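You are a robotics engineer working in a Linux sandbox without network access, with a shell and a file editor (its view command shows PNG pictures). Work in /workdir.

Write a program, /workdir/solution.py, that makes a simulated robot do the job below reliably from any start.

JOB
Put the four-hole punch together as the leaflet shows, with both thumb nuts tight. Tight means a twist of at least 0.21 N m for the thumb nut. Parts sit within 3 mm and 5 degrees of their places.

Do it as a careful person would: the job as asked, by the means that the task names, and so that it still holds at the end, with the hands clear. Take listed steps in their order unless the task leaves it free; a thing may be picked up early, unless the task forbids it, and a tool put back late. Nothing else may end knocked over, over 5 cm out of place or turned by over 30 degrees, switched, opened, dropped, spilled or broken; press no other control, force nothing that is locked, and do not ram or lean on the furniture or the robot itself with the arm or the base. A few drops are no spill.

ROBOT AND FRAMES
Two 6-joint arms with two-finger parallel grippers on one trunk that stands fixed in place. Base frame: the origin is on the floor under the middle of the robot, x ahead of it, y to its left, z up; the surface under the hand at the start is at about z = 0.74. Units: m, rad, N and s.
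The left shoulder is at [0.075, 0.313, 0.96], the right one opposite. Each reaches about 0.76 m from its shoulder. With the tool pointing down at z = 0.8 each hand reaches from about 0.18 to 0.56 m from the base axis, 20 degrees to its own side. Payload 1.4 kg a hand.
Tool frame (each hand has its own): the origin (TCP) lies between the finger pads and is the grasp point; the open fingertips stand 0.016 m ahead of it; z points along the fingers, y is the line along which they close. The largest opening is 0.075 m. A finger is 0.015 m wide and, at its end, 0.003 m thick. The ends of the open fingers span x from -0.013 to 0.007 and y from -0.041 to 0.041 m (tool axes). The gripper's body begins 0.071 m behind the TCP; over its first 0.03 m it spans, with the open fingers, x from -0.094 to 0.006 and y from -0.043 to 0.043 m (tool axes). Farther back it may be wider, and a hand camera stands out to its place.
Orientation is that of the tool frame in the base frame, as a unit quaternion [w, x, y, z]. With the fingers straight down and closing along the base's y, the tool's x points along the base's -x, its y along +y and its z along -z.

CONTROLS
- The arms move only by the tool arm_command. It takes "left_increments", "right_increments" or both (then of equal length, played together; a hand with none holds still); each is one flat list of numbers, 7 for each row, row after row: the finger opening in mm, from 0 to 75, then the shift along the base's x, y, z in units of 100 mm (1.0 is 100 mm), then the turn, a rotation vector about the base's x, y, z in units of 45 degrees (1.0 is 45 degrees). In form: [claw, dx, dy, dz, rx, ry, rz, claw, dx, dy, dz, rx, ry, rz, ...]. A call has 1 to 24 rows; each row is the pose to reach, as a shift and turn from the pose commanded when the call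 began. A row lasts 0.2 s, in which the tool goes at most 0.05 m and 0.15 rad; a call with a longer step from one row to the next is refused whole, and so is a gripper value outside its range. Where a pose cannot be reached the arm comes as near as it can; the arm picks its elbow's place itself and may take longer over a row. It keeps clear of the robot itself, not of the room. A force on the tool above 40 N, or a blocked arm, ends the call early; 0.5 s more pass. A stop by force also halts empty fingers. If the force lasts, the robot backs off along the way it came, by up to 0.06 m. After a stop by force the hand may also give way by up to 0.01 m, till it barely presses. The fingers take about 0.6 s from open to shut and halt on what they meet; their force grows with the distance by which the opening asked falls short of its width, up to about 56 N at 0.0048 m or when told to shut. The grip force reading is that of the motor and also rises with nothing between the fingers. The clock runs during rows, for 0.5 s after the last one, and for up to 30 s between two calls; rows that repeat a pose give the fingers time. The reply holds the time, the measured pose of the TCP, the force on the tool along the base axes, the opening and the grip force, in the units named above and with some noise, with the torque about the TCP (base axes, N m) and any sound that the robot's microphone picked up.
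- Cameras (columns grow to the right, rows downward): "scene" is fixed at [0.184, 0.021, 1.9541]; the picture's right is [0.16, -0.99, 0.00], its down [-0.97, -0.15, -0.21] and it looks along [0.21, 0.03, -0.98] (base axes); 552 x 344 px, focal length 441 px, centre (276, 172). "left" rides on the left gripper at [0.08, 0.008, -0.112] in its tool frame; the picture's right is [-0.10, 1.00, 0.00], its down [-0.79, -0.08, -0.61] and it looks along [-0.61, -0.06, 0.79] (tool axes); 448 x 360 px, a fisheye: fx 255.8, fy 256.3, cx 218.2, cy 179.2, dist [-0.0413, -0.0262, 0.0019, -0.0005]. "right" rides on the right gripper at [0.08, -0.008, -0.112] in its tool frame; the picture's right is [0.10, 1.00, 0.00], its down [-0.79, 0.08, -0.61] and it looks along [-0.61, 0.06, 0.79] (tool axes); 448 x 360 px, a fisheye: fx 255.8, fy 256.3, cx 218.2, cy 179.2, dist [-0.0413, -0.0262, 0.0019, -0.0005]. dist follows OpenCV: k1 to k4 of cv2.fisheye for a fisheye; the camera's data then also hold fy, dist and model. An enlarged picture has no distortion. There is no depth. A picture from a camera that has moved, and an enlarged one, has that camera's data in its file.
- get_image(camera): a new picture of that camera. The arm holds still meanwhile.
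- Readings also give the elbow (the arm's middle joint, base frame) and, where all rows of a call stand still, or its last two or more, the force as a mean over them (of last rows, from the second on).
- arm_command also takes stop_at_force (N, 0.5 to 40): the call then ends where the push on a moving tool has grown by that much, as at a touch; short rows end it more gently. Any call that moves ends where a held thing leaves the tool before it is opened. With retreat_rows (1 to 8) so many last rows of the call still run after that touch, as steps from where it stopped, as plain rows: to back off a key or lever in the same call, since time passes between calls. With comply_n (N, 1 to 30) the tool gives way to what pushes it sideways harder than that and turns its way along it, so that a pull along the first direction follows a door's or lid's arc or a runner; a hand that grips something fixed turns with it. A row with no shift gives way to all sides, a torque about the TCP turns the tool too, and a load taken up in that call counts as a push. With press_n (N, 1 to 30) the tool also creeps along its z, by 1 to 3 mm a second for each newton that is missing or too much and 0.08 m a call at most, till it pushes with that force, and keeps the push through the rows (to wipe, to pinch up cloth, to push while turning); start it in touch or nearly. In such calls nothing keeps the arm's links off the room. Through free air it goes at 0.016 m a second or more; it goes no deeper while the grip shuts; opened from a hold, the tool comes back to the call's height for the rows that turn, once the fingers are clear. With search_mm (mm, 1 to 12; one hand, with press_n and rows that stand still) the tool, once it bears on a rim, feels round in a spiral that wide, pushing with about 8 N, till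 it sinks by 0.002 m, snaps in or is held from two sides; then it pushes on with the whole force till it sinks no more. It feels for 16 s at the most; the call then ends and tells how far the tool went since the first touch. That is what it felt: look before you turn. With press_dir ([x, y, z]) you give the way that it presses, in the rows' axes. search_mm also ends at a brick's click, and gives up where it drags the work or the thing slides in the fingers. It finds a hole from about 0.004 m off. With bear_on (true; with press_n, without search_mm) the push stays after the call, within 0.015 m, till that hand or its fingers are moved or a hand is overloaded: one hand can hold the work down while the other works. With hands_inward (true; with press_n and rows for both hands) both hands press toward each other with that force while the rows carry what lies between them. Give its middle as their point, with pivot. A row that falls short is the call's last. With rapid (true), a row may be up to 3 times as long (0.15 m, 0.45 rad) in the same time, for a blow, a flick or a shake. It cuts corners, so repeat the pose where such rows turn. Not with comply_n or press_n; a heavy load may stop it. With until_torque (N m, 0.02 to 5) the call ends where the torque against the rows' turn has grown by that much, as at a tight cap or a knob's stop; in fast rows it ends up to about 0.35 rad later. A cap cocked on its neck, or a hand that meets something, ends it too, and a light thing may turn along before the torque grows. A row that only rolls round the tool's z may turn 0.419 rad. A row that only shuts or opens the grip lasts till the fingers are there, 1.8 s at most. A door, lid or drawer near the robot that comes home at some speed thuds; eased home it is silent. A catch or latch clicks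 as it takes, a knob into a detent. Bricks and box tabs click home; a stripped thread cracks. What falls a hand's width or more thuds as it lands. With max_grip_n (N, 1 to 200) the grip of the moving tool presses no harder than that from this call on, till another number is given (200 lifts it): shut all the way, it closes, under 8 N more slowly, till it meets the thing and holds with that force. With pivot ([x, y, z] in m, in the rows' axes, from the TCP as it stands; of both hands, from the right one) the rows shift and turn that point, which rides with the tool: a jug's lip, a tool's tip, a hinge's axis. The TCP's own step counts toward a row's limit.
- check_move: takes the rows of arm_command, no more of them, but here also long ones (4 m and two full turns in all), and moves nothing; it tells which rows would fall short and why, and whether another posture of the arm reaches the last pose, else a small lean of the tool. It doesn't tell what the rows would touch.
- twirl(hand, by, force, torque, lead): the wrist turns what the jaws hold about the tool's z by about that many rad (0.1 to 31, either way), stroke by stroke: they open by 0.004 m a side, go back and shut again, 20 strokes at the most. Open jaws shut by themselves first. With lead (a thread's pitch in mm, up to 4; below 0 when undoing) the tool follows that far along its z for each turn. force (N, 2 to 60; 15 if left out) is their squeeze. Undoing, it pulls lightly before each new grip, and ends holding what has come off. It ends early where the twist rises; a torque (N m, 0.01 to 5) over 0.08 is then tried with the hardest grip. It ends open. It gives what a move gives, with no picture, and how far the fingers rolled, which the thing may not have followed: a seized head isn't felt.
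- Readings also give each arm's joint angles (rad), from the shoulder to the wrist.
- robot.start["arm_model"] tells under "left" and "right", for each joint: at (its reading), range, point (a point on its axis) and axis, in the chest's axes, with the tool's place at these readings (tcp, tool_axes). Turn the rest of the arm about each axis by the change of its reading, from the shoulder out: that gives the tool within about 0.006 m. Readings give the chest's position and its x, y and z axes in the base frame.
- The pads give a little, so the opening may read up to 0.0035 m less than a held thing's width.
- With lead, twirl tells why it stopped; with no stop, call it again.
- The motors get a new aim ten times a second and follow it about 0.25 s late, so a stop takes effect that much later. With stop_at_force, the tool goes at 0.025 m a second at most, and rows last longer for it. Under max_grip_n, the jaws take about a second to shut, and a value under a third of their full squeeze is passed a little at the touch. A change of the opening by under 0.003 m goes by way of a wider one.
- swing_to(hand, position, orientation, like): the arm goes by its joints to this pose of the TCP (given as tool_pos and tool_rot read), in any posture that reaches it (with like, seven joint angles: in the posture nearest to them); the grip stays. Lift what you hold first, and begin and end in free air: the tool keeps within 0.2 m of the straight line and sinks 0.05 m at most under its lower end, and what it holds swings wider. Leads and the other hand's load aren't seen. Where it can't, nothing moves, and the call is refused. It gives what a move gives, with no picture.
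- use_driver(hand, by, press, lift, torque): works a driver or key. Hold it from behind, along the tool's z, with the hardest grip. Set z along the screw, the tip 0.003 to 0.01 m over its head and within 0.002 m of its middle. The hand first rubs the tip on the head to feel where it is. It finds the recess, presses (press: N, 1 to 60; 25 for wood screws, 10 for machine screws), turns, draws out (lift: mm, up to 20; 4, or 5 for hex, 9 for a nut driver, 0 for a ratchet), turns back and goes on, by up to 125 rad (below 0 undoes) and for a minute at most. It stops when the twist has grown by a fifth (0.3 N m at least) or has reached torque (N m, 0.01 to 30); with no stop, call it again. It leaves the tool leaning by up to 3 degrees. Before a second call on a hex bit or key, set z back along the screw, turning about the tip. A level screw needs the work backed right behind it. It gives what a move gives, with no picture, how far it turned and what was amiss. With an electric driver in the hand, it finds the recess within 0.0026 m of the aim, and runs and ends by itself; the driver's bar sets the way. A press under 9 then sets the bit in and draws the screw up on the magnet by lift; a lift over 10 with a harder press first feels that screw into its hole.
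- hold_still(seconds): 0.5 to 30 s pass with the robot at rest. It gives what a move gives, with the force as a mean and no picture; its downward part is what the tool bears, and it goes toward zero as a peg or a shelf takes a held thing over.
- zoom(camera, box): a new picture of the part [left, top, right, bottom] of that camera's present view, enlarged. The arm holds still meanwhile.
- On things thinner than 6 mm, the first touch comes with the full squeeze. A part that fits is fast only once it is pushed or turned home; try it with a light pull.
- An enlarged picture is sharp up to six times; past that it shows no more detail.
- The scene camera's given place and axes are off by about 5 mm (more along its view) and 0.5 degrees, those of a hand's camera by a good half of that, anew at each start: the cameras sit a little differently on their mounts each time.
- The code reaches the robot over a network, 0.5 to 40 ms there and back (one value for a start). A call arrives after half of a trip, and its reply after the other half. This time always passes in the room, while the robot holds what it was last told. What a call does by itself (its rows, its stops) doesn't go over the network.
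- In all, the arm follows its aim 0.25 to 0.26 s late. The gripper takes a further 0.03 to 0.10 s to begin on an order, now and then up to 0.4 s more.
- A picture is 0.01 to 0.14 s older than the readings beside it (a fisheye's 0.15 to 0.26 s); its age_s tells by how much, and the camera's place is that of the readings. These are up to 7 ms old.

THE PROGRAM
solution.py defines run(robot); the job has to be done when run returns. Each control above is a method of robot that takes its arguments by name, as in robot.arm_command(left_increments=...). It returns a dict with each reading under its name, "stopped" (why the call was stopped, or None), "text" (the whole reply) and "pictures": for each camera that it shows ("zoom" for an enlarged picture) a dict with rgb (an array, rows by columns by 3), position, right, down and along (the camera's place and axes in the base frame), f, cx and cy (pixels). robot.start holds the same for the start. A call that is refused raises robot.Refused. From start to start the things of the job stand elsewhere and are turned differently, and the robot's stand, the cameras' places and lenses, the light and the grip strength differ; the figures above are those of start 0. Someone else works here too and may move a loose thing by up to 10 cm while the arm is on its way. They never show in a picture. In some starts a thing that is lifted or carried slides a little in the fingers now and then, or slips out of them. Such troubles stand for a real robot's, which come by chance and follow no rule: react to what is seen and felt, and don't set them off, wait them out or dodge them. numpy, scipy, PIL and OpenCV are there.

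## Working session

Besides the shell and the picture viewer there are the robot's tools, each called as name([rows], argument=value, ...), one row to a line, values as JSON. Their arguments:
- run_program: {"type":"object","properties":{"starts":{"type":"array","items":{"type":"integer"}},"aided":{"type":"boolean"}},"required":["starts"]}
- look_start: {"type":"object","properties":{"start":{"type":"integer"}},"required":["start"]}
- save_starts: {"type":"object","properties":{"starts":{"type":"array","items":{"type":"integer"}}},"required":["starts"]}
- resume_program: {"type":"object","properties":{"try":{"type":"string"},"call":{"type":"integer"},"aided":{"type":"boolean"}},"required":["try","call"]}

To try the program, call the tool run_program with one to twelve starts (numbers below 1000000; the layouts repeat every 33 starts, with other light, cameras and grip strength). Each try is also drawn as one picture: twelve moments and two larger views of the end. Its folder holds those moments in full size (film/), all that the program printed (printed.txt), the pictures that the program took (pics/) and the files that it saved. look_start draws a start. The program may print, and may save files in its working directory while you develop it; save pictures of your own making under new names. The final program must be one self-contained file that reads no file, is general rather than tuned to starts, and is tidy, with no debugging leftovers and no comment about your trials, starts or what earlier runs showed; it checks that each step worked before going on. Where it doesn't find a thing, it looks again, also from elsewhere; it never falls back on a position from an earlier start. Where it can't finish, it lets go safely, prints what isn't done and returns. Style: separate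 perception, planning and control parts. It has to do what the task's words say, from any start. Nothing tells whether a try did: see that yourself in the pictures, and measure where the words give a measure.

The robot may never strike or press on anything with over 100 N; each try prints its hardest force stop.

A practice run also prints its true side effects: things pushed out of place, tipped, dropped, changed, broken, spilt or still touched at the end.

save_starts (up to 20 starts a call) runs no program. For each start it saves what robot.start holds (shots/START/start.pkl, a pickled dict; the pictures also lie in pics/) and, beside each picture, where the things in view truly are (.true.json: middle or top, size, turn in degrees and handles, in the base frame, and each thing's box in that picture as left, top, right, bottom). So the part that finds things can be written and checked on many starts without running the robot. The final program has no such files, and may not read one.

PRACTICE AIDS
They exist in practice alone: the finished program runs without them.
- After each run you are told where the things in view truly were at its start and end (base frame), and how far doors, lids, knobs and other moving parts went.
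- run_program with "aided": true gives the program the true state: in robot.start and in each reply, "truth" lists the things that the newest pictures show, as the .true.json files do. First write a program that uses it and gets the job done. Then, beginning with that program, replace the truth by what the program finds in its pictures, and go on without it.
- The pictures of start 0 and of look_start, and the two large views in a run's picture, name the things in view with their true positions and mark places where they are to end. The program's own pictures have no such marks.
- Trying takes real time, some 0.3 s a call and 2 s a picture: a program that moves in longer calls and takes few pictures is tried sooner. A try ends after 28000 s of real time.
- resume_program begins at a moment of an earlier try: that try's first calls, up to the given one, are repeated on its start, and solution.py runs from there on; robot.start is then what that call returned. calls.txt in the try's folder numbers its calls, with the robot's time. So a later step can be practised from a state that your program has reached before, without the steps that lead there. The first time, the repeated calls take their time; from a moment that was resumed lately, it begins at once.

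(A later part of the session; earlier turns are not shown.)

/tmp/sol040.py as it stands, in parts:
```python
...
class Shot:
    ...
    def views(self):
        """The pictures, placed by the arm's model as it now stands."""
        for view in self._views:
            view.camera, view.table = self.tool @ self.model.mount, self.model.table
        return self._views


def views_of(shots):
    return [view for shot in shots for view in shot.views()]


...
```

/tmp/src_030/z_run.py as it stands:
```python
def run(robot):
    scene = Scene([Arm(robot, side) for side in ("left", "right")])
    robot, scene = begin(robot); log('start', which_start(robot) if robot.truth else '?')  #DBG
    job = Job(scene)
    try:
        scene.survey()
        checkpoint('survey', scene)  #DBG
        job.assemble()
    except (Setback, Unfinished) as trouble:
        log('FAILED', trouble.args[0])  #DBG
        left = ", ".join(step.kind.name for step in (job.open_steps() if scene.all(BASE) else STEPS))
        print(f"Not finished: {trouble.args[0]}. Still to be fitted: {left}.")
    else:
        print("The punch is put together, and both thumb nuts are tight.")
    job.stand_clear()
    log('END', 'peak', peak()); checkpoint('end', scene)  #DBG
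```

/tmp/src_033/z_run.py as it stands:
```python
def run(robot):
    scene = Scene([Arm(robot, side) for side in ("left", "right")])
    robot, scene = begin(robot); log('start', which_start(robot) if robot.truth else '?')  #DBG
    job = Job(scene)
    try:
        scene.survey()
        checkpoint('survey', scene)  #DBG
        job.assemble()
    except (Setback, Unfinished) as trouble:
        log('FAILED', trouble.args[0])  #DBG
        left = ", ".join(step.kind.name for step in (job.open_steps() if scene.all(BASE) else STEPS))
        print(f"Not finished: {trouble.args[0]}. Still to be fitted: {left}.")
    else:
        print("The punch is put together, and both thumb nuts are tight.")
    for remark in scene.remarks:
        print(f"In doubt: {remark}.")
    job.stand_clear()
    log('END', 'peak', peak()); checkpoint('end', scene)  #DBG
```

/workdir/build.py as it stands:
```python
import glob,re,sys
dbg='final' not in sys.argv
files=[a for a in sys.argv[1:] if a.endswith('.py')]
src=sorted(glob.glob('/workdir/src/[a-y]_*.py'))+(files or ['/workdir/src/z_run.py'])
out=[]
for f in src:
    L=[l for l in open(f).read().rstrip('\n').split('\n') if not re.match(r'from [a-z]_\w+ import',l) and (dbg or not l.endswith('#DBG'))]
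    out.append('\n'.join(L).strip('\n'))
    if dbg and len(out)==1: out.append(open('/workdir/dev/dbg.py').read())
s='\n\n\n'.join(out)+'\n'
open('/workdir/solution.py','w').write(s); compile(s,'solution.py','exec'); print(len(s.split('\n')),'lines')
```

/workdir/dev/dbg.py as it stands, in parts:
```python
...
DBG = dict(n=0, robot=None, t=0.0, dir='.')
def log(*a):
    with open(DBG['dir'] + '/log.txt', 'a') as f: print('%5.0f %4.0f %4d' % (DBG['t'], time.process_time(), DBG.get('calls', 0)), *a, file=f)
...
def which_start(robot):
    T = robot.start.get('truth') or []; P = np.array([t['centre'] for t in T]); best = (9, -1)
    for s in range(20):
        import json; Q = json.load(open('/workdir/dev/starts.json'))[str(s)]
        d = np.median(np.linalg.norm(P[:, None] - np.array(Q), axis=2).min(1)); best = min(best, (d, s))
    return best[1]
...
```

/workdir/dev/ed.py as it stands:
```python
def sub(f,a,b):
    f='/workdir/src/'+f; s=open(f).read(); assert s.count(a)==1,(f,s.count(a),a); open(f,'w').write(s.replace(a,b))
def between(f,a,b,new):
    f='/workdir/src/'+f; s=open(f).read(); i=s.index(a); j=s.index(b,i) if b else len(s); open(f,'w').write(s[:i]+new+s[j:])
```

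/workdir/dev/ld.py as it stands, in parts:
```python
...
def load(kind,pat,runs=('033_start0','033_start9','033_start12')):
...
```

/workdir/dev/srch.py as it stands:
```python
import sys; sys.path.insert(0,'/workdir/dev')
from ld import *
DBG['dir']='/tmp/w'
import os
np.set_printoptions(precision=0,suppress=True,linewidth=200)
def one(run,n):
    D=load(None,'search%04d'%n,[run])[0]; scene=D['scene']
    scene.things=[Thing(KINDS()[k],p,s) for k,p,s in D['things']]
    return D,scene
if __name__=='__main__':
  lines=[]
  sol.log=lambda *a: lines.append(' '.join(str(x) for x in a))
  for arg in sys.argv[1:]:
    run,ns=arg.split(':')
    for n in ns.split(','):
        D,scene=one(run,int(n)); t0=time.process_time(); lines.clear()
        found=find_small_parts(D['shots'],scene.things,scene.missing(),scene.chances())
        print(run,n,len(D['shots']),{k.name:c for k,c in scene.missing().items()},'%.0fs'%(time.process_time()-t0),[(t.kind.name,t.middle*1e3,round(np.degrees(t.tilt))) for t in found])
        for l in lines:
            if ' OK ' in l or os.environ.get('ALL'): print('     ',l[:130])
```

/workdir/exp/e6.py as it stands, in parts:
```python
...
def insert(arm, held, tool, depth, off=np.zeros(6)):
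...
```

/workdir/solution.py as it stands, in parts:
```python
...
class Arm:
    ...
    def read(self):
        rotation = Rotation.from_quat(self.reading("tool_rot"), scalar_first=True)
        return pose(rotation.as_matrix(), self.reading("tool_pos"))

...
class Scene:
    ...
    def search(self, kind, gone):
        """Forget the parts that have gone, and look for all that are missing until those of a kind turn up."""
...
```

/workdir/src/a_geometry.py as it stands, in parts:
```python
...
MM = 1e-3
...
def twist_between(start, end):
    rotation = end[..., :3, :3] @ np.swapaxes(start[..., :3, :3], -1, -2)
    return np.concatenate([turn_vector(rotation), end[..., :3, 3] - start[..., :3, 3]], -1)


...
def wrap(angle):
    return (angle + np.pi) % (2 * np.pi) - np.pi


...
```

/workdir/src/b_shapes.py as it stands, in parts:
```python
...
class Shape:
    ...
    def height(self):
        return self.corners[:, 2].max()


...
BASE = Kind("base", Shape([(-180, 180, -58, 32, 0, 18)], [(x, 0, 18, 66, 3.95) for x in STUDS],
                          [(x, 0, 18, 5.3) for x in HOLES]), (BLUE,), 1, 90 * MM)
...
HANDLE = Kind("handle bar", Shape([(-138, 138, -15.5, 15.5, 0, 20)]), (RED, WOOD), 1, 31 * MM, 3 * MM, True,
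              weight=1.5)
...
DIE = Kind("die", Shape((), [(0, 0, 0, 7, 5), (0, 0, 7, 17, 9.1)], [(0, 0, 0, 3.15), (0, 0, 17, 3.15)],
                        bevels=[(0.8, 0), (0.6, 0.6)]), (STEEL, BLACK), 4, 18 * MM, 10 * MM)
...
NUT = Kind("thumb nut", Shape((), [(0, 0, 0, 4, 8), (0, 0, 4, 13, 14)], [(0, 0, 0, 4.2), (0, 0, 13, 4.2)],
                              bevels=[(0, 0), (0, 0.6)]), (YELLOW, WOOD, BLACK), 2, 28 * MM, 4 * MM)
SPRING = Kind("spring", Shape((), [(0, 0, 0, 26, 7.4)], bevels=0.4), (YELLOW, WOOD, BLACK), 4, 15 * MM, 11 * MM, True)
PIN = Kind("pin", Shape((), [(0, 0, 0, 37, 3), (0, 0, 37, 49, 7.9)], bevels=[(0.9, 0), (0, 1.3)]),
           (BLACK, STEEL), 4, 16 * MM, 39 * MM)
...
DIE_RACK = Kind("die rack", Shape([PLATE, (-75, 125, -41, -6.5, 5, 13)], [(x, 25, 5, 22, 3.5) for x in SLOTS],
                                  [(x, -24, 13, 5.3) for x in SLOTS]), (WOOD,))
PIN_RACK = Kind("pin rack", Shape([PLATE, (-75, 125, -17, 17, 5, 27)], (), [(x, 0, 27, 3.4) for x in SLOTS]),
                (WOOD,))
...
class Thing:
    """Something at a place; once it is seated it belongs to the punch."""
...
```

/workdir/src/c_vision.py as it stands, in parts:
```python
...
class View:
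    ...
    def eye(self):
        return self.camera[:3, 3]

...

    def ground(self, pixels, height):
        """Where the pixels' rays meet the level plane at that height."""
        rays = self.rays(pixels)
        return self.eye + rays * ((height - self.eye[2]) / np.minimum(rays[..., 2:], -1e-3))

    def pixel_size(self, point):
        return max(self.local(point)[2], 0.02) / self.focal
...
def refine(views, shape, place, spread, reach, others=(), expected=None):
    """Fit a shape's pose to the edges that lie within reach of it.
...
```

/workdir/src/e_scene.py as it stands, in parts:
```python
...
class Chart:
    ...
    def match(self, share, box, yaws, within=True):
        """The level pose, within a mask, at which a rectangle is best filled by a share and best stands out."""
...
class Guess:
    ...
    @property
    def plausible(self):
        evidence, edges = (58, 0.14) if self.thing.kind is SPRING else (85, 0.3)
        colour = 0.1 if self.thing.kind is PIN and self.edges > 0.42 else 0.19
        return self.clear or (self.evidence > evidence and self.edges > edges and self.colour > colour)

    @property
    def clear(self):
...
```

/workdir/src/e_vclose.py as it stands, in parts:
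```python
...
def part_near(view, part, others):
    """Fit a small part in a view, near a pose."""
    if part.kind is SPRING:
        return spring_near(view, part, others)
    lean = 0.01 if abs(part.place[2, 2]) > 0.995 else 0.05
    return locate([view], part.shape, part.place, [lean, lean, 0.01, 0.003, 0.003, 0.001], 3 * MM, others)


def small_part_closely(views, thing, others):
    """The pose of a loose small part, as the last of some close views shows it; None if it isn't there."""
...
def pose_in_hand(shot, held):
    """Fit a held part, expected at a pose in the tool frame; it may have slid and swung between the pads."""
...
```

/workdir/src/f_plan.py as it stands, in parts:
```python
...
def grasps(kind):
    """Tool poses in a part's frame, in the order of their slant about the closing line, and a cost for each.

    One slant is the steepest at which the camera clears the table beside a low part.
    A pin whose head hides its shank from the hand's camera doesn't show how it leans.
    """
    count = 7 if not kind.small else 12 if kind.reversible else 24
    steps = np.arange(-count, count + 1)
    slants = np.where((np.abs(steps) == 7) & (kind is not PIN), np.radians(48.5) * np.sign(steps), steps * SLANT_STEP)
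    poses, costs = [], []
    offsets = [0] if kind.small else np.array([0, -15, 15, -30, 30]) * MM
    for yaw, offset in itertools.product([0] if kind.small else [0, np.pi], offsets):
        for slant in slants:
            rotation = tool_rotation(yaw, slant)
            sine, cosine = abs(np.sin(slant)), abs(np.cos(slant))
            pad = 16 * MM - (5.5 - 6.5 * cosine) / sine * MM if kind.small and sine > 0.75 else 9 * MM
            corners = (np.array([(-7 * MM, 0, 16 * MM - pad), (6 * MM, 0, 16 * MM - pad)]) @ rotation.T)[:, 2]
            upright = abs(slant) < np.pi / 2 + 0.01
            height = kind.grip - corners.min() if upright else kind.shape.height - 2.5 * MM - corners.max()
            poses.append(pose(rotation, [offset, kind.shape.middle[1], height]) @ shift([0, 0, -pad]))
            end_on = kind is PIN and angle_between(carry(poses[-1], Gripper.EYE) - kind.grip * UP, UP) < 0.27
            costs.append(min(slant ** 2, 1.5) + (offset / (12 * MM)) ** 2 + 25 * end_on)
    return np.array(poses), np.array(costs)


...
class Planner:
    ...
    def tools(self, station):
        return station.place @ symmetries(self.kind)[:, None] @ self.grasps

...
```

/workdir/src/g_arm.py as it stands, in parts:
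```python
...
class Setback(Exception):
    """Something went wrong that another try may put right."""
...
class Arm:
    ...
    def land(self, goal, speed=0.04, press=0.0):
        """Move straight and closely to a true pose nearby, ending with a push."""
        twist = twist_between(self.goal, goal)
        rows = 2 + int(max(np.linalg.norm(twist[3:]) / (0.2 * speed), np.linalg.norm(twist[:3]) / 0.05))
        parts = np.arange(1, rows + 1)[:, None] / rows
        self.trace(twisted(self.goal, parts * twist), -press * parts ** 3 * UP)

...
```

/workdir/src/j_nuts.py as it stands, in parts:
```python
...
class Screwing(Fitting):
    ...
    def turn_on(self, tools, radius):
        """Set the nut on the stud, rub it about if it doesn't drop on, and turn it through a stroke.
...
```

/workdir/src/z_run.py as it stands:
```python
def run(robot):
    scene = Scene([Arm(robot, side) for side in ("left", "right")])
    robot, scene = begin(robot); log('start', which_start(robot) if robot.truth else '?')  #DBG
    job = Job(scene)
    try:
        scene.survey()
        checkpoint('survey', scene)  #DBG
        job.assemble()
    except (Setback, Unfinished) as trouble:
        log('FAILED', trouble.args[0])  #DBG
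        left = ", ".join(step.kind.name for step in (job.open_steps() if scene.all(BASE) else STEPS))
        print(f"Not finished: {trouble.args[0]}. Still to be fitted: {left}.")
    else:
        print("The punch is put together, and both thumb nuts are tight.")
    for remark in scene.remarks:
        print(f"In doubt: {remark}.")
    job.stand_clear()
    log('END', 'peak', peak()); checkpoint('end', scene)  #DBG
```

```bash
cd /workdir && python3 - <<'E'
import sys; sys.path.insert(0,'/workdir/dev')
from ed import *
sub('e_scene.py','''    def plausible(self):
        evidence, edges = (58, 0.14) if self.thing.kind is SPRING else (85, 0.3)
        colour = 0.1 if self.thing.kind is PIN and self.edges > 0.42 else 0.19
''','''    def plausible(self):
        """Whether the evidence will do; sharp edges make up for the colour of a part that mirrors the table."""
        evidence, edges = (58, 0.14) if self.thing.kind is SPRING else (85, 0.3)
        sharp, faint = {PIN: (0.42, 0.1), DIE: (0.55, -0.1)}.get(self.thing.kind, (np.inf, 0))
        colour = faint if self.edges > sharp else 0.19
''')
sub('f_plan.py','''    offsets = [0] if kind.small else np.array([0, -15, 15, -30, 30]) * MM
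''','''    offsets = [0] if kind.small else np.array([0, -15, 15, -30, 30]) * MM
    past_axis = 7 * MM if kind is DIE else 5.5 * MM
''')
sub('f_plan.py','pad = 16 * MM - (5.5 - 6.5 * cosine) / sine * MM if','pad = 16 * MM - (past_axis - 6.5 * MM * cosine) / sine if')
E
grep -v "#DBG$" src/j_nuts.py; sed -n 1,50p src/a_geometry.py
```

```text
class Screwing(Fitting):
    """Starts a thumb nut on its stud, runs it down stroke by stroke, and tightens it."""

    LEAD = 1.25 * MM
    LEAST_TURNS, MOST_TURNS = 4.0, 11.0
    # For each try: the aim's offset away from the camera and across that, and the radius of the rubbing, in mm.
    AIMS = ((1.5, -1.5, 2.5), (2.5, -3, 4), (0, 0, 4), (1.5, -1.5, 4), (3, 0.5, 3), (-1, -2.5, 4), (1, -1, 6),
            (-2, 1.5, 4), (4.5, -1.5, 4), (2, -2, 2.5), (1, -5, 4), (-3, -1, 5))
    WIDE = NUT.width + 16 * MM
    LIGHT_GRIP = 15
    # The joints' friction adds up to 0.1 N m to the twist that is read.
    AIMED_TWIST, LEAST_TWIST = 0.42, 0.34

    def __init__(self, handling, step, spot):
        super().__init__(handling, step, spot)
        self.tools, self.axis, self.turns = None, None, 0.0

    def stroke(self, tool):
        """The poses that a tool pose takes on the widest stroke about the stud, a quarter radian apart."""
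        point = self.seat[:3, 3]
        first, last = widest_stroke(self.arm.model, self.handling.relief, tool, point, self.WIDE)
        if first - last < 0.5 or angle_between(tool[:3, 2], -UP) > 0.75:
            raise Setback("the thumb nut can't be turned as it is held")
        angles = np.linspace(first, last, 2 + int((first - last) / 0.25))
        return raised(spun(tool, point, angles), (angles - first) / (2 * np.pi) * self.LEAD)

    @property
    def sweep(self):
        """The angle of the present stroke."""
        return np.linalg.norm(twist_between(self.tools[:-1], self.tools[1:])[:, :3], axis=1).sum()

    def arrive(self):
        tool = self.stroke(self.handling.tool_for(Station(self.seat)))[0]
        self.handling.bring(raised(tool, self.clear + 20 * MM))

    def beside_seat(self):
        """The nut's boss touches the stud's end when moved across the line of sight, where pictures err the least."""
        tool, depth = self.tool(), self.step.depth
        return shift(5 * MM * unit(tool[:3, 1] * [1, 1, 0]) + depth * UP) @ tool, depth


    def turn_on(self, tools, radius):
        """Set the nut on the stud, rub it about if it doesn't drop on, and turn it through a stroke.

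        True if a light pull then no longer lifts it.
        """
        arm = self.arm
        arm.follow(raised(tools[:1], 8 * MM), settle=True)
        try:
            arm.land(tools[0], 0.02, 2.0)
            if self.gaps().mean() > self.step.depth - 1.7 * MM:
                arm.feel(tools[0], self.seat[:3, 3], radius, 2.0, 0.0, 0.11, rows=23 if radius < 3.5 * MM else 47)
            arm.trace(np.concatenate([line(a, b)[[4, 9]] for a, b in zip(tools, tools[1:])]), -2.0 * UP)
        except Stopped:
            if not self.handling.holding:
                raise
        return arm.is_held_back()

    def start_thread(self):
        """Make the nut take on its thread.

        Leaves the stroke at a height at which the fingers hold the nut all the way down and clear the guide bar.
        """
        arm = self.arm
        for attempt, (farther, across, radius) in enumerate(np.multiply(self.AIMS, MM)):
            if attempt % 3 == 0:
                self.line_up()
                self.sound()
            stroke = self.stroke(self.tool())
            tools = shift(farther * self.away + across * np.cross(UP, self.away) + (self.step.depth - MM) * UP) @ stroke
            if self.turn_on(tools, radius):
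                self.tools = self.with_tips_at(stroke, self.handling.carried.place[2, 3] + 3.2 * MM)
                return
            now = np.linalg.norm(twist_between(arm.goal, tools), axis=1).argmin()
            arm.rise(6 * MM)
            arm.follow(raised(tools[now::-1], 21 * MM if attempt % 3 == 2 else 14 * MM))
        raise Misfit("the thumb nut doesn't take on its thread")

    @staticmethod
    def with_tips_at(stroke, level):
        return raised(stroke, level - carry(stroke[-1], Gripper.TIP)[2])

    def turn_back(self, force):
        """Let the nut go, and grip it again at the start of a stroke."""
        arm, tools = self.arm, self.tools
        arm.release(self.WIDE)
        now = np.linalg.norm(twist_between(arm.goal, tools), axis=1).argmin()
        arm.play(arm.aims(np.concatenate([tools[now::-1], tools[:1]])), tools[0], rapid=True)
        arm.set_grip(0, max_grip_n=force)
        if not self.handling.holding:
            self.tools = raised(tools, 2 * MM if arm.opening > NUT.width else -2 * MM)
            raise Setback("the fingers missed the thumb nut on its stud")

    def run_down(self):
        """Turn the nut through a stroke with a light grip; False if the twist rose on the way."""
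        self.turn_back(self.LIGHT_GRIP)
        try:
            self.arm.play(self.arm.aims(self.tools[1:]), self.tools[-1], rapid=True, until_torque=0.2)
        except Stopped:
            return False
        self.turns += self.sweep / (2 * np.pi)
        return True

    def tighten(self):
        """Turn the nut in small steps with the hardest grip; True once the twist shows that it is tight."""
        arm, twists = self.arm, []
        self.turn_back(arm.FULL_GRIP)
        for tool in spun(self.tools[0], self.axis, -np.arange(0.04, min(self.sweep, 1.0), 0.04)):
            arm.play([arm.aims(tool)] * 2, tool)
            twists.append(arm.reading("moment")[2])
            if twists[-1] > self.AIMED_TWIST:
                break
        print(f"The twist on a thumb nut has risen to {twists[-1]:.2f} N m after {self.turns:.1f} turns.")
        return twists[-1] > self.AIMED_TWIST or np.mean(twists[-3:]) > self.LEAST_TWIST

    def screw_down(self):
        """Turn the nut stroke by stroke until it is tight, and lift the hand off it.

        If it comes tight far too soon, the fingers may have caught the guide bar, so they go on a little higher.
        """
        tight, setbacks, lifts = False, 0, 0
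        while not tight and setbacks < 8:
            try:
                if self.turns > self.MOST_TURNS or not self.run_down():
                    tight = self.tighten()
                    setbacks += not tight
            except Setback:
                setbacks += 1
            if tight and self.turns < self.LEAST_TURNS and lifts < 2:
                self.tools, tight, lifts = raised(self.tools, 2 * MM), False, lifts + 1
        self.arm.release(self.WIDE)
        self.arm.rise(HOVER)
        if not tight:
            raise Unfinished("a thumb nut doesn't come tight")

    def fit(self):
        if self.handling.held:
            self.arrive()
            self.start_thread()
        else:
            self.reach_for_nut()
        self.axis = self.seat[:3, 3]
        self.thing.place, self.handling.held = self.seat, None
        self.screw_down()

    def reach_for_nut(self):
        """Bring the open fingers around a nut that is already on its thread."""
        arm = self.arm
        grips = symmetries(NUT)[:, None] @ grasps(NUT)[0]
        ratings = rate(arm.model, self.handling.relief, self.seat @ grips, NUT)[None]
        grip = grips.reshape(-1, 4, 4)[(ratings + awkwardness(self.seat @ grips, ratings, NUT)).argmin()]
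        arm.travel(raised(self.stroke(self.seat @ grip)[0], HOVER), Relief(self.scene.things), grip=OPEN)
        if not self.view_from_here():
            raise Misfit("the punch isn't seen")
        self.return_to(self.with_tips_at(self.stroke(self.seat @ grip), self.seat[2, 3] + 8 * MM))

    def return_to(self, stroke):
        self.tools, self.turns = stroke, self.LEAST_TURNS
        self.arm.travel(raised(stroke[0], HOVER), Relief(self.scene.things), grip=OPEN)
        self.arm.glide(stroke[0], grip=self.WIDE)

    def check(self, views):
        """A nut that is seen to stand high is turned on; if it still isn't seen to be down, that is reported."""
        for last in (False, False, True):
            try:
                return super().check(views)
            except Setback as doubt:
                if last:
                    return self.scene.remarks.append(doubt.args[0])
            self.return_to(raised(self.tools, 1.5 * MM))
            self.screw_down()
            views = self.view_from_here()
"""Assemble the four-hole punch as its leaflet shows.

The program has five parts: geometry (poses, the arms' kinematics and the shapes
of all things), perception, planning, control, and the job itself.  Poses are
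4 x 4 matrices in the base frame; lengths are in metres.
"""
import copy
import itertools
from dataclasses import dataclass, replace
from functools import cache, cached_property

import cv2
import numpy as np
from scipy import ndimage
from scipy.spatial.transform import Rotation

# =============================================================================
# Geometry
# =============================================================================

MM = 1e-3
TABLE = 0.74
UP = np.array([0.0, 0.0, 1.0])
FINGERS_DOWN = np.diag([-1.0, 1.0, -1.0])


def turn(vector):
    """Rotation matrices of rotation vectors."""
    vector = np.asarray(vector, float)
    matrices = Rotation.from_rotvec(vector.reshape(-1, 3)).as_matrix()
    return matrices.reshape(vector.shape[:-1] + (3, 3))


def turn_vector(matrix):
    """Rotation vectors of rotation matrices."""
    vectors = Rotation.from_matrix(matrix[..., :3, :3].reshape(-1, 3, 3)).as_rotvec()
    return vectors.reshape(matrix.shape[:-2] + (3,))


def about(axis, angle):
    """Rotation matrices about the x (0), y (1) or z (2) axis."""
    angle = np.asarray(angle, float)
    i, j = (axis + 1) % 3, (axis + 2) % 3
    matrix = np.zeros(angle.shape + (3, 3))
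    matrix[..., axis, axis] = 1
    matrix[..., i, i] = matrix[..., j, j] = np.cos(angle)
    matrix[..., j, i] = np.sin(angle)
    matrix[..., i, j] = -np.sin(angle)
    return matrix
```

```bash
cd /workdir && for s in 35 37 42 48; do T=$(grep "SETBACK the pin" runs/044_start$s/log.txt | head -1 | awk '{print $1}'); echo "== $s"; awk -v T=$T '$1<=T+150 && $1>T-135' runs/044_start$s/log.txt | grep -E "PICK|SETB|SEATED|gap|done" | awk '{ if ($4=="gap") printf "%s ", $5; else print "\n" substr($0,1,110)}' | grep -v '^$' | cut -c1-160; done
```

```text
== 35
[3.3 [0.7 
 1300   57  696  done spring 122 2 0.70 [ -9.6  -9.4 779.6   1.8   1.5  -0.1] True no truth
 1300   57  696 SEATED spring
 1307   58  698 PICK pin right [ 239.  -395.8  767.8] tilt 0 cost 1.1 pitch 0 elbow 2.21 final
[10.9 [10.6 [37.1 [11.3 [10.9 [37.1 [11.6 [36.9 [11.3 [11. [37.3 [11.2 [10.8 [27.3 [11.3 [11.4 
 1413   60  756 SETBACK the pin doesn't go into its seat
 1463   62  818  done spring 140 2 0.73 [  -6.7    5.7 2401.7    0.     0.1   -0.7] True no truth
 1468   63  822  done spring 143 2 0.78 [  -14.1    -9.1 -2289.5    -0.1    -0.     -0.4] True no truth
 1472   64  826  done spring 146 2 0.71 [-7.6  3.4 53.   1.8  1.4 -0.5] True no truth
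 1477   65  830  done spring 149 2 0.74 [   1.7  -18.4 2334.1   -0.1   -0.4    0. ] True no truth
 1477   65  830 PICK pin right [334.    0.  764.5] tilt 0 cost 1.2 pitch 8 elbow 1.36 final
[12. [36.9 [12.3 [28.6 [3.3 [2.1 
 1531   69  863  done pin 158 2 0.58 [-50.6  -2.7  -0.2   0.4  -1.8  -0.5] True no truth
 1531   69  863 SEATED pin
 1531   69  863 PICK pin right [ 539.4 -196.9  765. ] tilt 0 cost 1.9 pitch 15 elbow 1.04 final
[8.7 [8.5 [36.8 
== 37
[11.9 [28.2 [10.6 [0.8 [-0.4 
 1312   38  791  done pin 135 2 0.77 [ 4.5 34.1  0.  -1.6 -1.3  0.8] True no truth
 1312   38  791 SEATED pin
 1312   39  791 PICK pin right [ 335.2 -171.8  765. ] tilt 0 cost 1.4 pitch 0 elbow 1.76 final
[11.4 [11.1 [36.4 [11. [10.6 [36.7 [10.9 [10.4 [36.6 [10.4 [10.1 [37. [10.6 [10.2 [37.1 
 1405   41  846 SETBACK the pin doesn't go into its seat
 1455   43  908  done spring 153 2 0.80 [  -10.2     0.4 -1532.     -0.8     0.4    -0.4] True no truth
 1460   44  912  done spring 156 2 0.82 [-14.5   6.1   4.2  -0.3  -0.1   0.1] True no truth
 1465   45  916  done spring 159 2 0.82 [   -9.6    -7.9 -2383.5     0.6     0.3     0.6] True no truth
 1465   45  916 PICK pin right [ 308.3 -491.4  767.7] tilt 0 cost 1.4 pitch 0 elbow 1.69 final
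[12.3 [28.1 [1.3 [0.1 
 1510   47  942  done pin 166 2 0.71 [18.8 -2.3 -0.   0.5 -0.2  1. ] True no truth
 1510   47  942 SEATED pin
 1515   48  943 PICK pin left [350.   -0.  764.5] tilt 0 cost 1.9 pitch 15 elbow 1.48 final
 1526   49  951 SETBACK the pin lies differently
 1536   50  955 PICK pin right [ 382.8 -179.8  765.3] tilt 0 cost 2.1 pitch 15 elbow 1.88 final
== 42
[11.7 [25.3 [7.3 [6.9 [7.5 [7. [12.7 [36.9 [12.3 [27.3 [10.6 [8. [7. [12.6 [27.5 [11. [8. [7.2 [11.7 [37. 
 1430   43  831 SETBACK the pin doesn't go into its seat
 1480   46  893  done spring 140 2 0.77 [   4.    -3.8 1612.6   -0.3    0.7   -0.5] True no truth
 1485   47  897  done spring 143 2 0.79 [  -2.8    3.2 3121.2    0.9    1.1   -0.1] True no truth
 1490   49  901  done spring 146 2 0.78 [    0.9     1.1 -1538.      0.1     0.4     0.3] True no truth
 1490   49  901 PICK pin right [350.    0.  764.5] tilt 0 cost 1.8 pitch 15 elbow 1.48 final
[10.8 [10.6 [28.8 [11. [1.3 [0.3 
 1543   51  930  done pin 153 2 0.61 [31.   2.7  0.  -0.1  1.4  0.6] True no truth
 1543   51  930 SEATED pin
 1543   51  930 PICK pin right [ 412.6 -566.2  769.3] tilt 0 cost 2.9 pitch 22 elbow 1.51 final
[10.5 [10.5 [37.2 
== 48
[11.9 [30. [4.2 [-0.1 [0.1 
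 1652   47 1024  done pin 131 2 0.57 [-13.4 -45.2  -0.    1.3  -1.6   0.4] True no truth
 1655   48 1026  done pin 133 3 0.64 [-14.6 -38.4  -0.    1.1  -1.5   0.3] True no truth
 1655   48 1026 SEATED pin
 1655   48 1026 PICK pin right [ 609.  -215.1  767.1] tilt 0 cost 3.9 pitch 22 elbow 0.64 final
[11.6 [37.2 [12.1 [35. [12.4 [37. [11.7 [37.3 [12.3 [36.7 
 1745   50 1076 SETBACK the pin doesn't go into its seat
 1794   53 1138  done spring 151 2 0.78 [  -2.3    6.3 1609.    -0.2    0.4   -0.6] True no truth
 1799   54 1142  done spring 154 2 0.82 [   -3.7   -13.  -2304.2     1.3     1.     -0.3] True no truth
 1804   54 1143 PICK pin left [350.    0.  764.5] tilt 0 cost 1.8 pitch 15 elbow 1.60 final
[11.3 [10.8 [28.4 [10.6 [0.6 [-0.7 
 1859   55 1172  done pin 161 2 0.73 [-12.6  14.6   0.   -0.7  -0.9   0. ] True no truth
 1859   55 1172 SEATED pin
 1864   55 1173 PICK pin right [ 641.3 -442.5  764.7] tilt 0 cost 6.6 pitch 37 elbow 0.87 final
[13.9 
```

```bash
cd /workdir && grep -n "past_axis\|sharp, faint\|on_rims\|for_kind" src/*.py | cut -c1-150; python3 build.py final; cat > dev/lint.py <<'E'
import ast,re,builtins,symtable
s=open('/workdir/solution.py').read(); L=s.split('\n'); t=ast.parse(s)
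names=[n.id for n in ast.walk(t) if isinstance(n,ast.Name) and isinstance(n.ctx,ast.Load)]+[n.attr for n in ast.walk(t) if isinstance(n,ast.Attribute) and isinstance(n.ctx,ast.Load)]
used=set(names)
top=symtable.symtable(s,'s','exec'); G={x.get_name() for x in top.get_symbols() if x.is_assigned() or x.is_imported() or x.is_namespace()}
print('unused globals',[g for g in G if g not in used and g!='run'])
print('unused defs',[n.name for n in ast.walk(t) if isinstance(n,ast.FunctionDef) and n.name not in used and not n.name.startswith('__') and n.name!='run'])
print('unused attrs',sorted({n.attr for n in ast.walk(t) if isinstance(n,ast.Attribute) and isinstance(n.ctx,ast.Store) and n.attr not in used}))
for c in [n for n in ast.walk(t) if isinstance(n,ast.ClassDef)]:
    for b in c.body:
        for x in ([b.target] if isinstance(b,ast.AnnAssign) else b.targets if isinstance(b,ast.Assign) else []):
            for y in ast.walk(x):
                if isinstance(y,ast.Name) and y.id not in used: print('unused field',c.name,y.id)
def walk(tb):
    for x in tb.get_symbols():
        if x.is_global() and x.is_referenced() and x.get_name() not in G and not hasattr(builtins,x.get_name()): print('UNDEFINED',tb.get_name(),x.get_name())
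    for c in tb.get_children(): walk(c)
walk(top)
for f in [n for n in ast.walk(t) if isinstance(n,ast.FunctionDef)]:
    loads={n.id for n in ast.walk(f) if isinstance(n,ast.Name) and isinstance(n.ctx,ast.Load)}
    st={n.id for n in ast.walk(f) if isinstance(n,ast.Name) and isinstance(n.ctx,ast.Store)}|{a.arg for a in f.args.args}
    u=[x for x in st-loads if x not in('_','self','cls')]
    if u: print('unused local',f.name,f.lineno,u)
print('long',[(i+1,len(l)) for i,l in enumerate(L) if len(l)>120])
print('blank',[i+1 for i in range(2,len(L)) if not L[i-1] and not L[i-2] and (L[i].startswith(' ') or (not L[i] and i<len(L)-1))])
print('words',[(i+1,l.strip()[:90]) for i,l in enumerate(L) if re.search(r'DBG|truth|\blog\(|\bshow\(|open\(|pickle|TODO|trial|earlier run|start \d',l) and 'np.log' not in l])
E
python3 dev/lint.py
```

```text
src/e_scene.py:368:        sharp, faint = {PIN: (0.42, 0.1), DIE: (0.55, -0.1)}.get(self.thing.kind, (np.inf, 0))
src/e_scene.py:451:        on_rims = thing.kind is DIE and np.ptp([piece[:, 2].min() for piece in thing.pieces]) < MM
src/e_scene.py:452:        if on_rims or abs(thing.place[2, 2]) < 0.35:
src/e_vclose.py:80:def for_kind(views, kind):
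src/e_vclose.py:88:    for view, reach in zip(for_kind(views, thing.kind), (10 * MM, 3 * MM)):
src/e_vclose.py:120:    views = for_kind([View(picture, shot.model.mount, hand=hand) for picture in shot.pictures], held.kind)
src/f_plan.py:111:    past_axis = 7 * MM if kind is DIE else 5.5 * MM
src/f_plan.py:116:            pad = 16 * MM - (past_axis - 6.5 * MM * cosine) / sine if kind.small and sine > 0.75 else 9 * MM
3372 lines
unused globals ['wrap']
unused defs ['wrap', 'ground']
unused attrs []
unused local find_leaflet 1311 ['score']
long [(340, 122), (1362, 130), (1537, 122), (1591, 125), (1687, 123), (2044, 123)]
blank [3055]
words [(1739, 'trials = [(seat @ pose(turn(lean)), shifts) for lean in leans]'), (1744, 'trials = [(seat @ pose(about(0, roll)), twists) for roll in (0, -0.15, 0.15)]'), (1746, 'for place, twists in trials:')]
```

```bash
cd /workdir && for n in 340 1362 1537 1591 1687 2044; do sed -n ${n}p solution.py; done; grep -n "def wrap" -B2 -A5 src/a_geometry.py; grep -n "def find_leaflet" -A16 src/e_scene.py; grep -n "def turn_on" -B5 src/j_nuts.py | cut -c1-120; grep -n "wrap(\|\.ground(" dev/dbg.py dev/fake.py src/*.py | cut -c1-100; grep -n "#DBG$" src/*.py | grep -v "^src/[a-z_]*.py:[0-9]*: *\(log\|show\|keep\|from\|for [a-z]* in .*: log\|if .*: log\)" | cut -c1-170
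```

```text
        points, steps, rays = np.vstack([middles + sides, middles - sides]), np.tile(steps, (2, 1)), np.tile(rays, (2, 1))
    tilts = {PIN: (30, 45, 58, 70, 82, 110), DIE: (22, 45, 59, 90, 110, 150), NUT: (20, 42, 90, 138, 160)}.get(kind, (22, 50, 90))
    return [thing for kind, count in wanted.items() for thing in [part for _, part in found if part.kind is kind][:count]]
        _, fit = max(fits + [(0, part_near(views[-1], thing, others))] * spring, key=lambda pair: pair[0], default=(0, None))
        other = max((refine(views, shape, start, spread, 2 * MM, hiding) for start in starts), key=lambda some: some.share)
        for yaw, model in itertools.product(np.radians(np.arange(0, 360, 10)) if self.kind.small else across, self.models):
118-
119-
120:def wrap(angle):
121-    return (angle + np.pi) % (2 * np.pi) - np.pi
122-
123-
124-def grid(*axes):
125-    """All combinations of the values, one in each row."""
289:def find_leaflet(shots, known):
290-    """Find the leaflet by the red bars in its lowest row of pictures, then by its lines."""
291-    chart = Chart(6 * MM)
292-    share = np.ascontiguousarray(chart.shares(sheets_of(shots, known), 47 * MM, 0.5)[..., RED])
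293-    score, place = chart.match(share, np.array([[16, 38], [-177, 85]]) * MM, np.radians(np.arange(-30, 31, 3)))
294-    views = best_views(shots, carry(place, [0.04, 0, 0.07]), 0.35, 5, known)
295-    fit = locate(views, LEAFLET.shape, place @ LEAFLET_LEAN, LEVEL, 70 * MM, known, 0.15)
296-    log('leaflet %.2f %.2f' % (score, fit.share), place[:2, 3] * 1e3, fit.place[:2, 3] * 1e3, '%.0f' % np.degrees(yaw_of(fit.place)))  #DBG
297-    return Thing(LEAFLET, fit.place) if fit.share > 0.35 else None
298-
299-
300-def bare_table(shots):
301-    """A mask, on the finest chart, of where the table top is."""
302-    chart = Chart(8 * MM)
303-    bare = np.uint8(chart.shares(sheets_of(shots), 0, 0.5)[..., BARE] > 0.6)
304-    _, labels, sizes, _ = cv2.connectedComponentsWithStats(cv2.morphologyEx(bare, cv2.MORPH_OPEN, chart.disc(16 * MM)))
305-    top = np.zeros(Chart(2 * MM).shape, np.uint8)
42-        return shift(5 * MM * unit(tool[:3, 1] * [1, 1, 0]) + depth * UP) @ tool, depth
43-
44-    def note(self, text):  #DBG
45-        a = self.arm; log('  nut', text, 'open %.1f' % (a.opening * 1e3), 'grip', a.reading('gripper_force'), 'moment
46-
47:    def turn_on(self, tools, radius):
src/a_geometry.py:120:def wrap(angle):
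src/e_vclose.py:122:        fit = spring_in_hand(views, held); show('held', views, [Thing(held.kind, fit.place)], '%.2f' % fit.share); return fit  #DBG
src/i_handling.py:262:        dump('done%04d' % (DBG['n'] + 1), dict(views=[(v.rgb, v.focal, v.centre, v.camera, v.masked) for v in views], kind=self.kind.name, spot=self
src/j_nuts.py:44:    def note(self, text):  #DBG
src/j_nuts.py:45:        a = self.arm; log('  nut', text, 'open %.1f' % (a.opening * 1e3), 'grip', a.reading('gripper_force'), 'moment', a.reading('moment'), 'tcp', (a.to
src/j_nuts.py:56:            self.note('landed')  #DBG
src/j_nuts.py:63:        self.note('turned %d' % len(tools)); self.gaps()  #DBG
src/j_nuts.py:98:            self.note('missed')  #DBG
src/j_nuts.py:108:            self.note('stopped')  #DBG
src/j_nuts.py:110:        self.note('stroke')  #DBG
src/j_nuts.py:138:            except Setback as setback:  #DBG
src/z_run.py:3:    robot, scene = begin(robot); log('start', which_start(robot) if robot.truth else '?')  #DBG
src/z_run.py:7:        checkpoint('survey', scene)  #DBG
```

```bash
cd /workdir && sed -n 136,143p src/j_nuts.py | cut -c1-120; python3 - <<'E'
import sys; sys.path.insert(0,'/workdir/dev')
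from ed import *
sub('a_geometry.py','''def wrap(angle):
    return (angle + np.pi) % (2 * np.pi) - np.pi


''','')
sub('c_vision.py','''    def ground(self, pixels, height):
        """Where the pixels' rays meet the level plane at that height."""
        rays = self.rays(pixels)
        return self.eye + rays * ((height - self.eye[2]) / np.minimum(rays[..., 2:], -1e-3))

''','')
sub('e_scene.py','    score, place = chart.match(share, np.array([[16, 38]','    _, place = chart.match(share, np.array([[16, 38]')
sub('e_scene.py',"log('leaflet %.2f %.2f' % (score, fit.share)","log('leaflet %.2f' % fit.share")
sub('b_shapes.py','''        points, steps, rays = np.vstack([middles + sides, middles - sides]), np.tile(steps, (2, 1)), np.tile(rays, (2, 1))
''','''        points = np.vstack([middles + sides, middles - sides])
        steps, rays = np.tile(steps, (2, 1)), np.tile(rays, (2, 1))
''')
sub('e_scene.py','''DIE: (22, 45, 59, 90, 110, 150), NUT: (20, 42, 90, 138, 160)}.get(kind, (22, 50, 90))
    axes = []
    for tilt in np.radians(tilts):''','''DIE: (22, 45, 59, 90, 110, 150), NUT: (20, 42, 90, 138, 160)}
    axes = []
    for tilt in np.radians(tilts.get(kind, (22, 50, 90))):''')
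sub('e_scene.py','''    return [thing for kind, count in wanted.items() for thing in [part for _, part in found if part.kind is kind][:count]]''','''    return [thing for kind, count in wanted.items()
            for thing in [part for _, part in found if part.kind is kind][:count]]''')
sub('e_vclose.py','''        _, fit = max(fits + [(0, part_near(views[-1], thing, others))] * spring, key=lambda pair: pair[0], default=(0, None))
''','''        if spring:
            fits.append((0, part_near(views[-1], thing, others)))
        _, fit = max(fits, key=lambda pair: pair[0], default=(0, None))
''')
sub('e_vclose.py','''        other = max((refine(views, shape, start, spread, 2 * MM, hiding) for start in starts), key=lambda some: some.share)
''','''        other = max((refine(views, shape, start, spread, 2 * MM, hiding) for start in starts),
                    key=lambda some: some.share)
''')
sub('f_plan.py','''        for yaw, model in itertools.product(np.radians(np.arange(0, 360, 10)) if self.kind.small else across, self.models):
''','''        yaws = np.radians(np.arange(0, 360, 10)) if self.kind.small else across
        for yaw, model in itertools.product(yaws, self.models):
''')
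s=open('/workdir/src/j_nuts.py').read()
a=s.index('    def turn_on(')
s=s[:a-1]+'#DBG\n'+s[a:]
open('/workdir/src/j_nuts.py','w').write(s)
s=open('/workdir/src/e_vclose.py').read().replace('trials','choices')
open('/workdir/src/e_vclose.py','w').write(s)
E
python3 build.py final; python3 dev/lint.py; python3 build.py; sed -n 1,60p dev/fake.py | cut -c1-160; grep -n "class Spy" -A40 dev/dbg.py | cut -c1-160; grep -n "def begin" -A22 dev/dbg.py | cut -c1-160
```

```text
                    tight = self.tighten()
                    setbacks += not tight
            except Setback as setback:  #DBG
                log('  nut setback', setback.args[0]); setbacks += 1  #DBG
            except Setback:
                setbacks += 1
            if tight and self.turns < self.LEAST_TURNS and lifts < 2:
                self.tools, tight, lifts = raised(self.tools, 2 * MM), False, lifts + 1
3368 lines
unused globals []
unused defs []
unused attrs []
long []
blank []
words []
3510 lines
import sys; sys.path.insert(0,'/workdir/dev'); import lib, close
import sol; from sol import *
def fake_scene(run='019_start7'):
    scene=close.load(run); spy=DBG['robot']; arms={a.side:a for a in scene.arms}
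    pic=pickle.load(open('/workdir/runs/025_start7/dbg/held0002.pkl','rb'))['shots'][0][3][0]
    class Fake:
        Refused=Exception; width=0.02; t=0; stuck=False
        def __init__(s): s.aim={k:a.aim.copy() for k,a in arms.items()}; s.grip={k:.075 for k in arms}; s.start=spy.start
        def reply(s):
            r=dict(spy.start); r.update(stopped=None,text='',time=s.t)
            for k in arms:
                r[k+'_tool_pos']=s.aim[k][:3,3]; r[k+'_tool_rot']=Rotation.from_matrix(s.aim[k][:3,:3]).as_quat(scalar_first=True); r[k+'_gripper_width']=s.grip
            return r
        def arm_command(s,**kw):
            for k in arms:
                if k+'_increments' in kw:
                    R=np.reshape(kw[k+'_increments'],(-1,7)); assert 1<=len(R)<=24 and (R[:,0]>=0).all() and (R[:,0]<=75.0001).all()
                    P=twisted(s.aim[k],np.c_[R[:,4:]*np.pi/4,R[:,1:4]/10]); Q=np.concatenate([s.aim[k][None],P]); d=twist_between(Q[:-1],Q[1:]); f=3 if kw.get('
                    assert np.linalg.norm(d[:,:3],axis=1).max()<.15*f and np.linalg.norm(d[:,3:],axis=1).max()<.05*f, d
                    s.aim[k]=P[-1]; s.grip[k]=R[-1,0]/1e3; s.t+=.5+.2*len(R)
            return s.reply()
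        def swing_to(s,hand,position,orientation,like): s.aim[hand]=pose(Rotation.from_quat(orientation,scalar_first=True).as_matrix(),position); s.t+=2; return
        def hold_still(s,seconds): s.t+=seconds; return s.reply()
        def zoom(s,camera,box):
            assert 0<=box[0]<box[2]<=448 and 0<=box[1]<box[3]<=360,box
            C=s.aim[camera]@arms[camera].given_mount; p=dict(pic); p.update(right=C[:3,0],down=C[:3,1],along=C[:3,2],position=C[:3,3],f=300); return dict(pictur
    spy.r=Fake()
    real=sol.refine
    def refine(views,shape,place,*a,**k):
        f=real(views,shape,place,*a,**k); return Fit(place,f.information,0.9,0.3)
    sol.refine=refine
    sol.locate=lambda views,shape,place,spread,reach,others=(),swing=0,level=True: refine(views,shape,place,spread,reach,others)
    def near(views,thing,others): spy.r.width=thing.kind.width-.001; return thing.place
    sol.small_part_closely=sol.bar_closely=near
    return scene
if __name__=='__main__':
    scene=fake_scene(*sys.argv[1:]); DBG['twist']=2; job=Job(scene); open('/tmp/w/log.txt','w')
    Arm.SLACK=Arm.SLACK*0; land=Arm.land
    def fake_land(s,goal,speed=.04,press=0):
        f=sys._getframe(1); n=f.f_code.co_name
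        if n=='is_held_back' and speed==.02:
            DBG['pulls']=DBG.get('pulls',0)+1
            if DBG['pulls']%5==0: return
        if n=='sound': goal=f.f_locals['touch']
        if n=='sink': goal=raised(goal,max(0,(f.f_locals['self'].tool()-goal)[2,3]))
        land(s,goal,speed,press)
    Arm.land=fake_land
    Screwing.AIMED_TWIST=-1; Screwing.MOST_TURNS=2; Screwing.LEAST_TURNS=1
    job.assemble(); job.stand_clear(); print(DBG['t'],DBG['calls'],time.process_time())
26:class Spy:
27-    def __init__(s, robot): s.r = robot; s.start = robot.start; s.Refused = robot.Refused; s.truth = robot.start.get('truth'); DBG['calls'] = 0
28-    def __getattr__(s, k):
29-        def f(**kw):
30-            DBG['calls'] += 1
31-            if DBG['calls'] == CAP: raise Unfinished('call cap')
32-            r = getattr(s.r, k)(**kw); DBG['t'] = r.get('time', DBG['t']); s.truth = r.get('truth', s.truth); s.last = r
33-            extra = [l for l in r.get('text', '').split('\n') if k not in ('zoom', 'get_image') and not l.startswith(('left_', 'right_', 'time', 'chest')) an
34-            if extra: log('  reply', k, extra)
35-            return r
36-        return f
37-
38-def KINDS(): return {k.name: k for k in BARS + SMALL_PARTS + (DIE_RACK, PIN_RACK, LEAFLET, TRUNK)}
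39-TRUE_NAMES = {'base': 'punch base', 'paper bed': 'paper bed', 'handle bar': 'press bar', 'guide bar': 'guide bar', 'die': 'punch die', 'spring': 'return spri
40-def truth_near(thing):
41-    T = [t for t in (DBG['robot'].truth or []) if t['name'] == TRUE_NAMES.get(thing.kind.name)]
42-    if not T: return 'no truth'
43-    t = min(T, key=lambda t: np.linalg.norm(t['centre'] - thing.middle))
44-    return 'truth %s tilt %s yaw %s err %s' % (np.multiply(t['centre'], 1e3), t.get('tilt'), t.get('yaw'), (thing.middle - t['centre']) * 1e3)
45-def checkpoint(tag, scene, **extra):
46-    n = DBG['calls']; log('CHECKPOINT', tag, 'call', n)
47-    dump('ck_%s' % tag, dict(call=n, extra=extra, start=DBG['start'], bare=np.packbits(scene.bare), things=[(t.kind.name, t.place, t.seated) for t in scene.t
48-         arms=[(a.model.errors, a.model.mount, a.model.table, a.aim, a.grip, a.goal, a.burden, a.trim, {k: v for k, v in a.reply.items() if k != 'pictures'})
49-def begin(robot, resume=None):
50-    robot = DBG['robot'] = Spy(robot); DBG['start'] = robot.start
51-    if not resume: return robot, Scene([Arm(robot, s) for s in ('left', 'right')])
52-    D = pickle.load(open('/workdir/runs/%s/dbg/ck_%s.pkl' % resume, 'rb')); now = robot.start; DBG['start'] = robot.start = D['start']; DBG['calls'] = D['cal
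53-    scene = Scene([Arm(robot, s) for s in ('left', 'right')])
54-    for a, d in zip(scene.arms, D['arms']):
55-        a.model.errors, a.model.mount, a.model.table, a.aim, a.grip = d[:5]; a.reply = d[-1]; a.goal = a.model.true(a.aim)
56-        if len(d) > 6: a.goal, a.burden, a.trim = d[5:8]
57-    scene.things = [Thing(KINDS()[n], p, s) for n, p, s in D['things']]; scene.bare = np.unpackbits(D['bare']).reshape(Chart(.002).shape) > 0
58-    DBG['extra'] = D.get('extra')
59-    return robot, scene
60-def keep(tag, shots, **kw):
61-    dump('%s%04d' % (tag, DBG['n'] + 1), dict(shots=[(s.model.kinematics.shoulder[1] > 0, s.posture, s.opening, s.pictures) for s in shots], truth=DBG['robot
62-def rel(arm, tool, held):
63-    place = tool @ held.place; t = twist_between(place, arm.tool @ held.place); R = place[:3, :3] if not held.kind.small else about(2, yaw_of(tool) + np.pi)
64-    return np.r_[t[:3] @ R, t[3:] @ R] * 1e3
65-def which_start(robot):
66-    T = robot.start.get('truth') or []; P = np.array([t['centre'] for t in T]); best = (9, -1)
49:def begin(robot, resume=None):
50-    robot = DBG['robot'] = Spy(robot); DBG['start'] = robot.start
51-    if not resume: return robot, Scene([Arm(robot, s) for s in ('left', 'right')])
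52-    D = pickle.load(open('/workdir/runs/%s/dbg/ck_%s.pkl' % resume, 'rb')); now = robot.start; DBG['start'] = robot.start = D['start']; DBG['calls'] = D['cal
53-    scene = Scene([Arm(robot, s) for s in ('left', 'right')])
54-    for a, d in zip(scene.arms, D['arms']):
55-        a.model.errors, a.model.mount, a.model.table, a.aim, a.grip = d[:5]; a.reply = d[-1]; a.goal = a.model.true(a.aim)
56-        if len(d) > 6: a.goal, a.burden, a.trim = d[5:8]
57-    scene.things = [Thing(KINDS()[n], p, s) for n, p, s in D['things']]; scene.bare = np.unpackbits(D['bare']).reshape(Chart(.002).shape) > 0
58-    DBG['extra'] = D.get('extra')
59-    return robot, scene
60-def keep(tag, shots, **kw):
61-    dump('%s%04d' % (tag, DBG['n'] + 1), dict(shots=[(s.model.kinematics.shoulder[1] > 0, s.posture, s.opening, s.pictures) for s in shots], truth=DBG['robot
62-def rel(arm, tool, held):
63-    place = tool @ held.place; t = twist_between(place, arm.tool @ held.place); R = place[:3, :3] if not held.kind.small else about(2, yaw_of(tool) + np.pi)
64-    return np.r_[t[:3] @ R, t[3:] @ R] * 1e3
65-def which_start(robot):
66-    T = robot.start.get('truth') or []; P = np.array([t['centre'] for t in T]); best = (9, -1)
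67-    for s in range(20):
68-        import json; Q = json.load(open('/workdir/dev/starts.json'))[str(s)]
69-        d = np.median(np.linalg.norm(P[:, None] - np.array(Q), axis=2).min(1)); best = min(best, (d, s))
70-    return best[1]
71-def peak():
```

```bash
cd /workdir && python3 - <<'E'
import sys; sys.path.insert(0,'/workdir/dev')
from ed import *
sub('j_nuts.py','''        try:
            arm.land(tools[0], 0.02, 2.0)''','''        with suppress(Stopped):
            arm.land(tools[0], 0.02, 2.0)''')
sub('j_nuts.py','''        except Stopped:
            if not self.handling.holding:
                raise
''','''        if not self.handling.holding:
            raise Setback("the thumb nut has slipped from the fingers")
''')
sub('a_geometry.py','import itertools\n','import itertools\nfrom contextlib import suppress\n')
E
sed -n 46,64p src/j_nuts.py | cut -c1-130
cat > /tmp/w/h6.py <<'E'
import sys; sys.path.insert(0,'/workdir/dev')
from srch import *
sol.log=lambda *a:None; sol.show=lambda *a,**k:None
for run in ('044_start38','044_start35','044_start40','044_start47','044_start51'):
    out=[]
    for D in load('die','pre00[0-5]',[run]):
        th=Thing(DIE,D['place']); others=[t for t in D['scene'].things if t.kind in (DIE_RACK,PIN_RACK,BASE)]
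        p=small_part_closely(views_of(D['shots']),th,others)
        out.append((D['n'],None if p is None else round(np.degrees(Thing(DIE,p).tilt))))
    print(run,out)
D=load('handle bar','held015',['044_start149'])[0]
f=pose_in_hand(D['shots'][0],Thing(HANDLE,D['place'])); print(f.share,twist_between(D['place'],f.place)*1e3)
E
export OMP_NUM_THREADS=1; (python3 /tmp/w/h6.py > /tmp/w/o6.txt 2>&1 & python3 dev/fake.py 030_start0; wait); cat /tmp/w/o6.txt; grep -c SEATED /tmp/w/log.txt; python3 build.py final; python3 dev/lint.py; tar czf dev/backup/src_045.tgz src exp dev/*.py
```

```text
#DBG
    def turn_on(self, tools, radius):
        """Set the nut on the stud, rub it about if it doesn't drop on, and turn it through a stroke.

        True if a light pull then no longer lifts it.
        """
        arm = self.arm
        arm.follow(raised(tools[:1], 8 * MM), settle=True)
        with suppress(Stopped):
            arm.land(tools[0], 0.02, 2.0)
            self.note('landed')  #DBG
            if self.gaps().mean() > self.step.depth - 1.7 * MM:
                arm.feel(tools[0], self.seat[:3, 3], radius, 2.0, 0.0, 0.11, rows=23 if radius < 3.5 * MM else 47)
            arm.trace(np.concatenate([line(a, b)[[4, 9]] for a, b in zip(tools, tools[1:])]), -2.0 * UP)
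        if not self.handling.holding:
            raise Setback("the thumb nut has slipped from the fingers")
        self.note('turned %d' % len(tools)); self.gaps()  #DBG
        return arm.is_held_back()

At 68 s: a die is seen on its seat.
At 72 s: a die is seen on its seat.
At 105 s: a die is seen on its seat.
At 136 s: a die is seen on its seat.
At 186 s: a paper bed is seen on its seat.
At 223 s: a collar is seen on its seat.
At 301 s: a collar is seen on its seat.
At 343 s: a guide bar is seen on its seat.
The twist on a thumb nut has risen to 0.00 N m after 2.7 turns.
At 548 s: a thumb nut is seen on its seat.
The twist on a thumb nut has risen to -0.02 N m after 2.7 turns.
At 755 s: a thumb nut is seen on its seat.
At 792 s: a spring is seen on its seat.
At 824 s: a spring is seen on its seat.
At 857 s: a spring is seen on its seat.
At 890 s: a spring is seen on its seat.
At 935 s: a pin is seen on its seat.
At 974 s: a pin is seen on its seat.
At 1053 s: a pin is seen on its seat.
At 1130 s: a pin is seen on its seat.
At 1169 s: a handle bar is seen on its seat.
1173.699999999999 768 30.606790037
044_start38 [(2, 0), (11, 0), (26, 0), (33, 1), (40, None), (44, 1), (46, 91), (47, 91), (49, 91), (52, 89), (54, None), (56, 61), (58, 59)]
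044_start35 [(2, 0), (11, 0), (18, 0), (25, 88), (28, 0)]
044_start40 [(2, 0), (9, 0), (16, 0), (23, 0)]
044_start47 [(2, 0), (9, 0), (18, 0), (25, 0)]
044_start51 [(2, 0), (9, 0), (18, 0), (25, 1)]
0.9999999999999998 [  2.  10. -16.   4.   0.  12.]
19
3368 lines
unused globals []
unused defs []
unused attrs []
long []
blank []
words []
```

```bash
cd /workdir && rm -rf runs/044_*/pics && du -sh runs && df -h . | tail -1 && grep -c DBG solution.py; cp solution.py dev/backup/solution_045.py
```

```text
4.1G	runs
/dev/vda        252G  6.1G   76G   8% /
0
```

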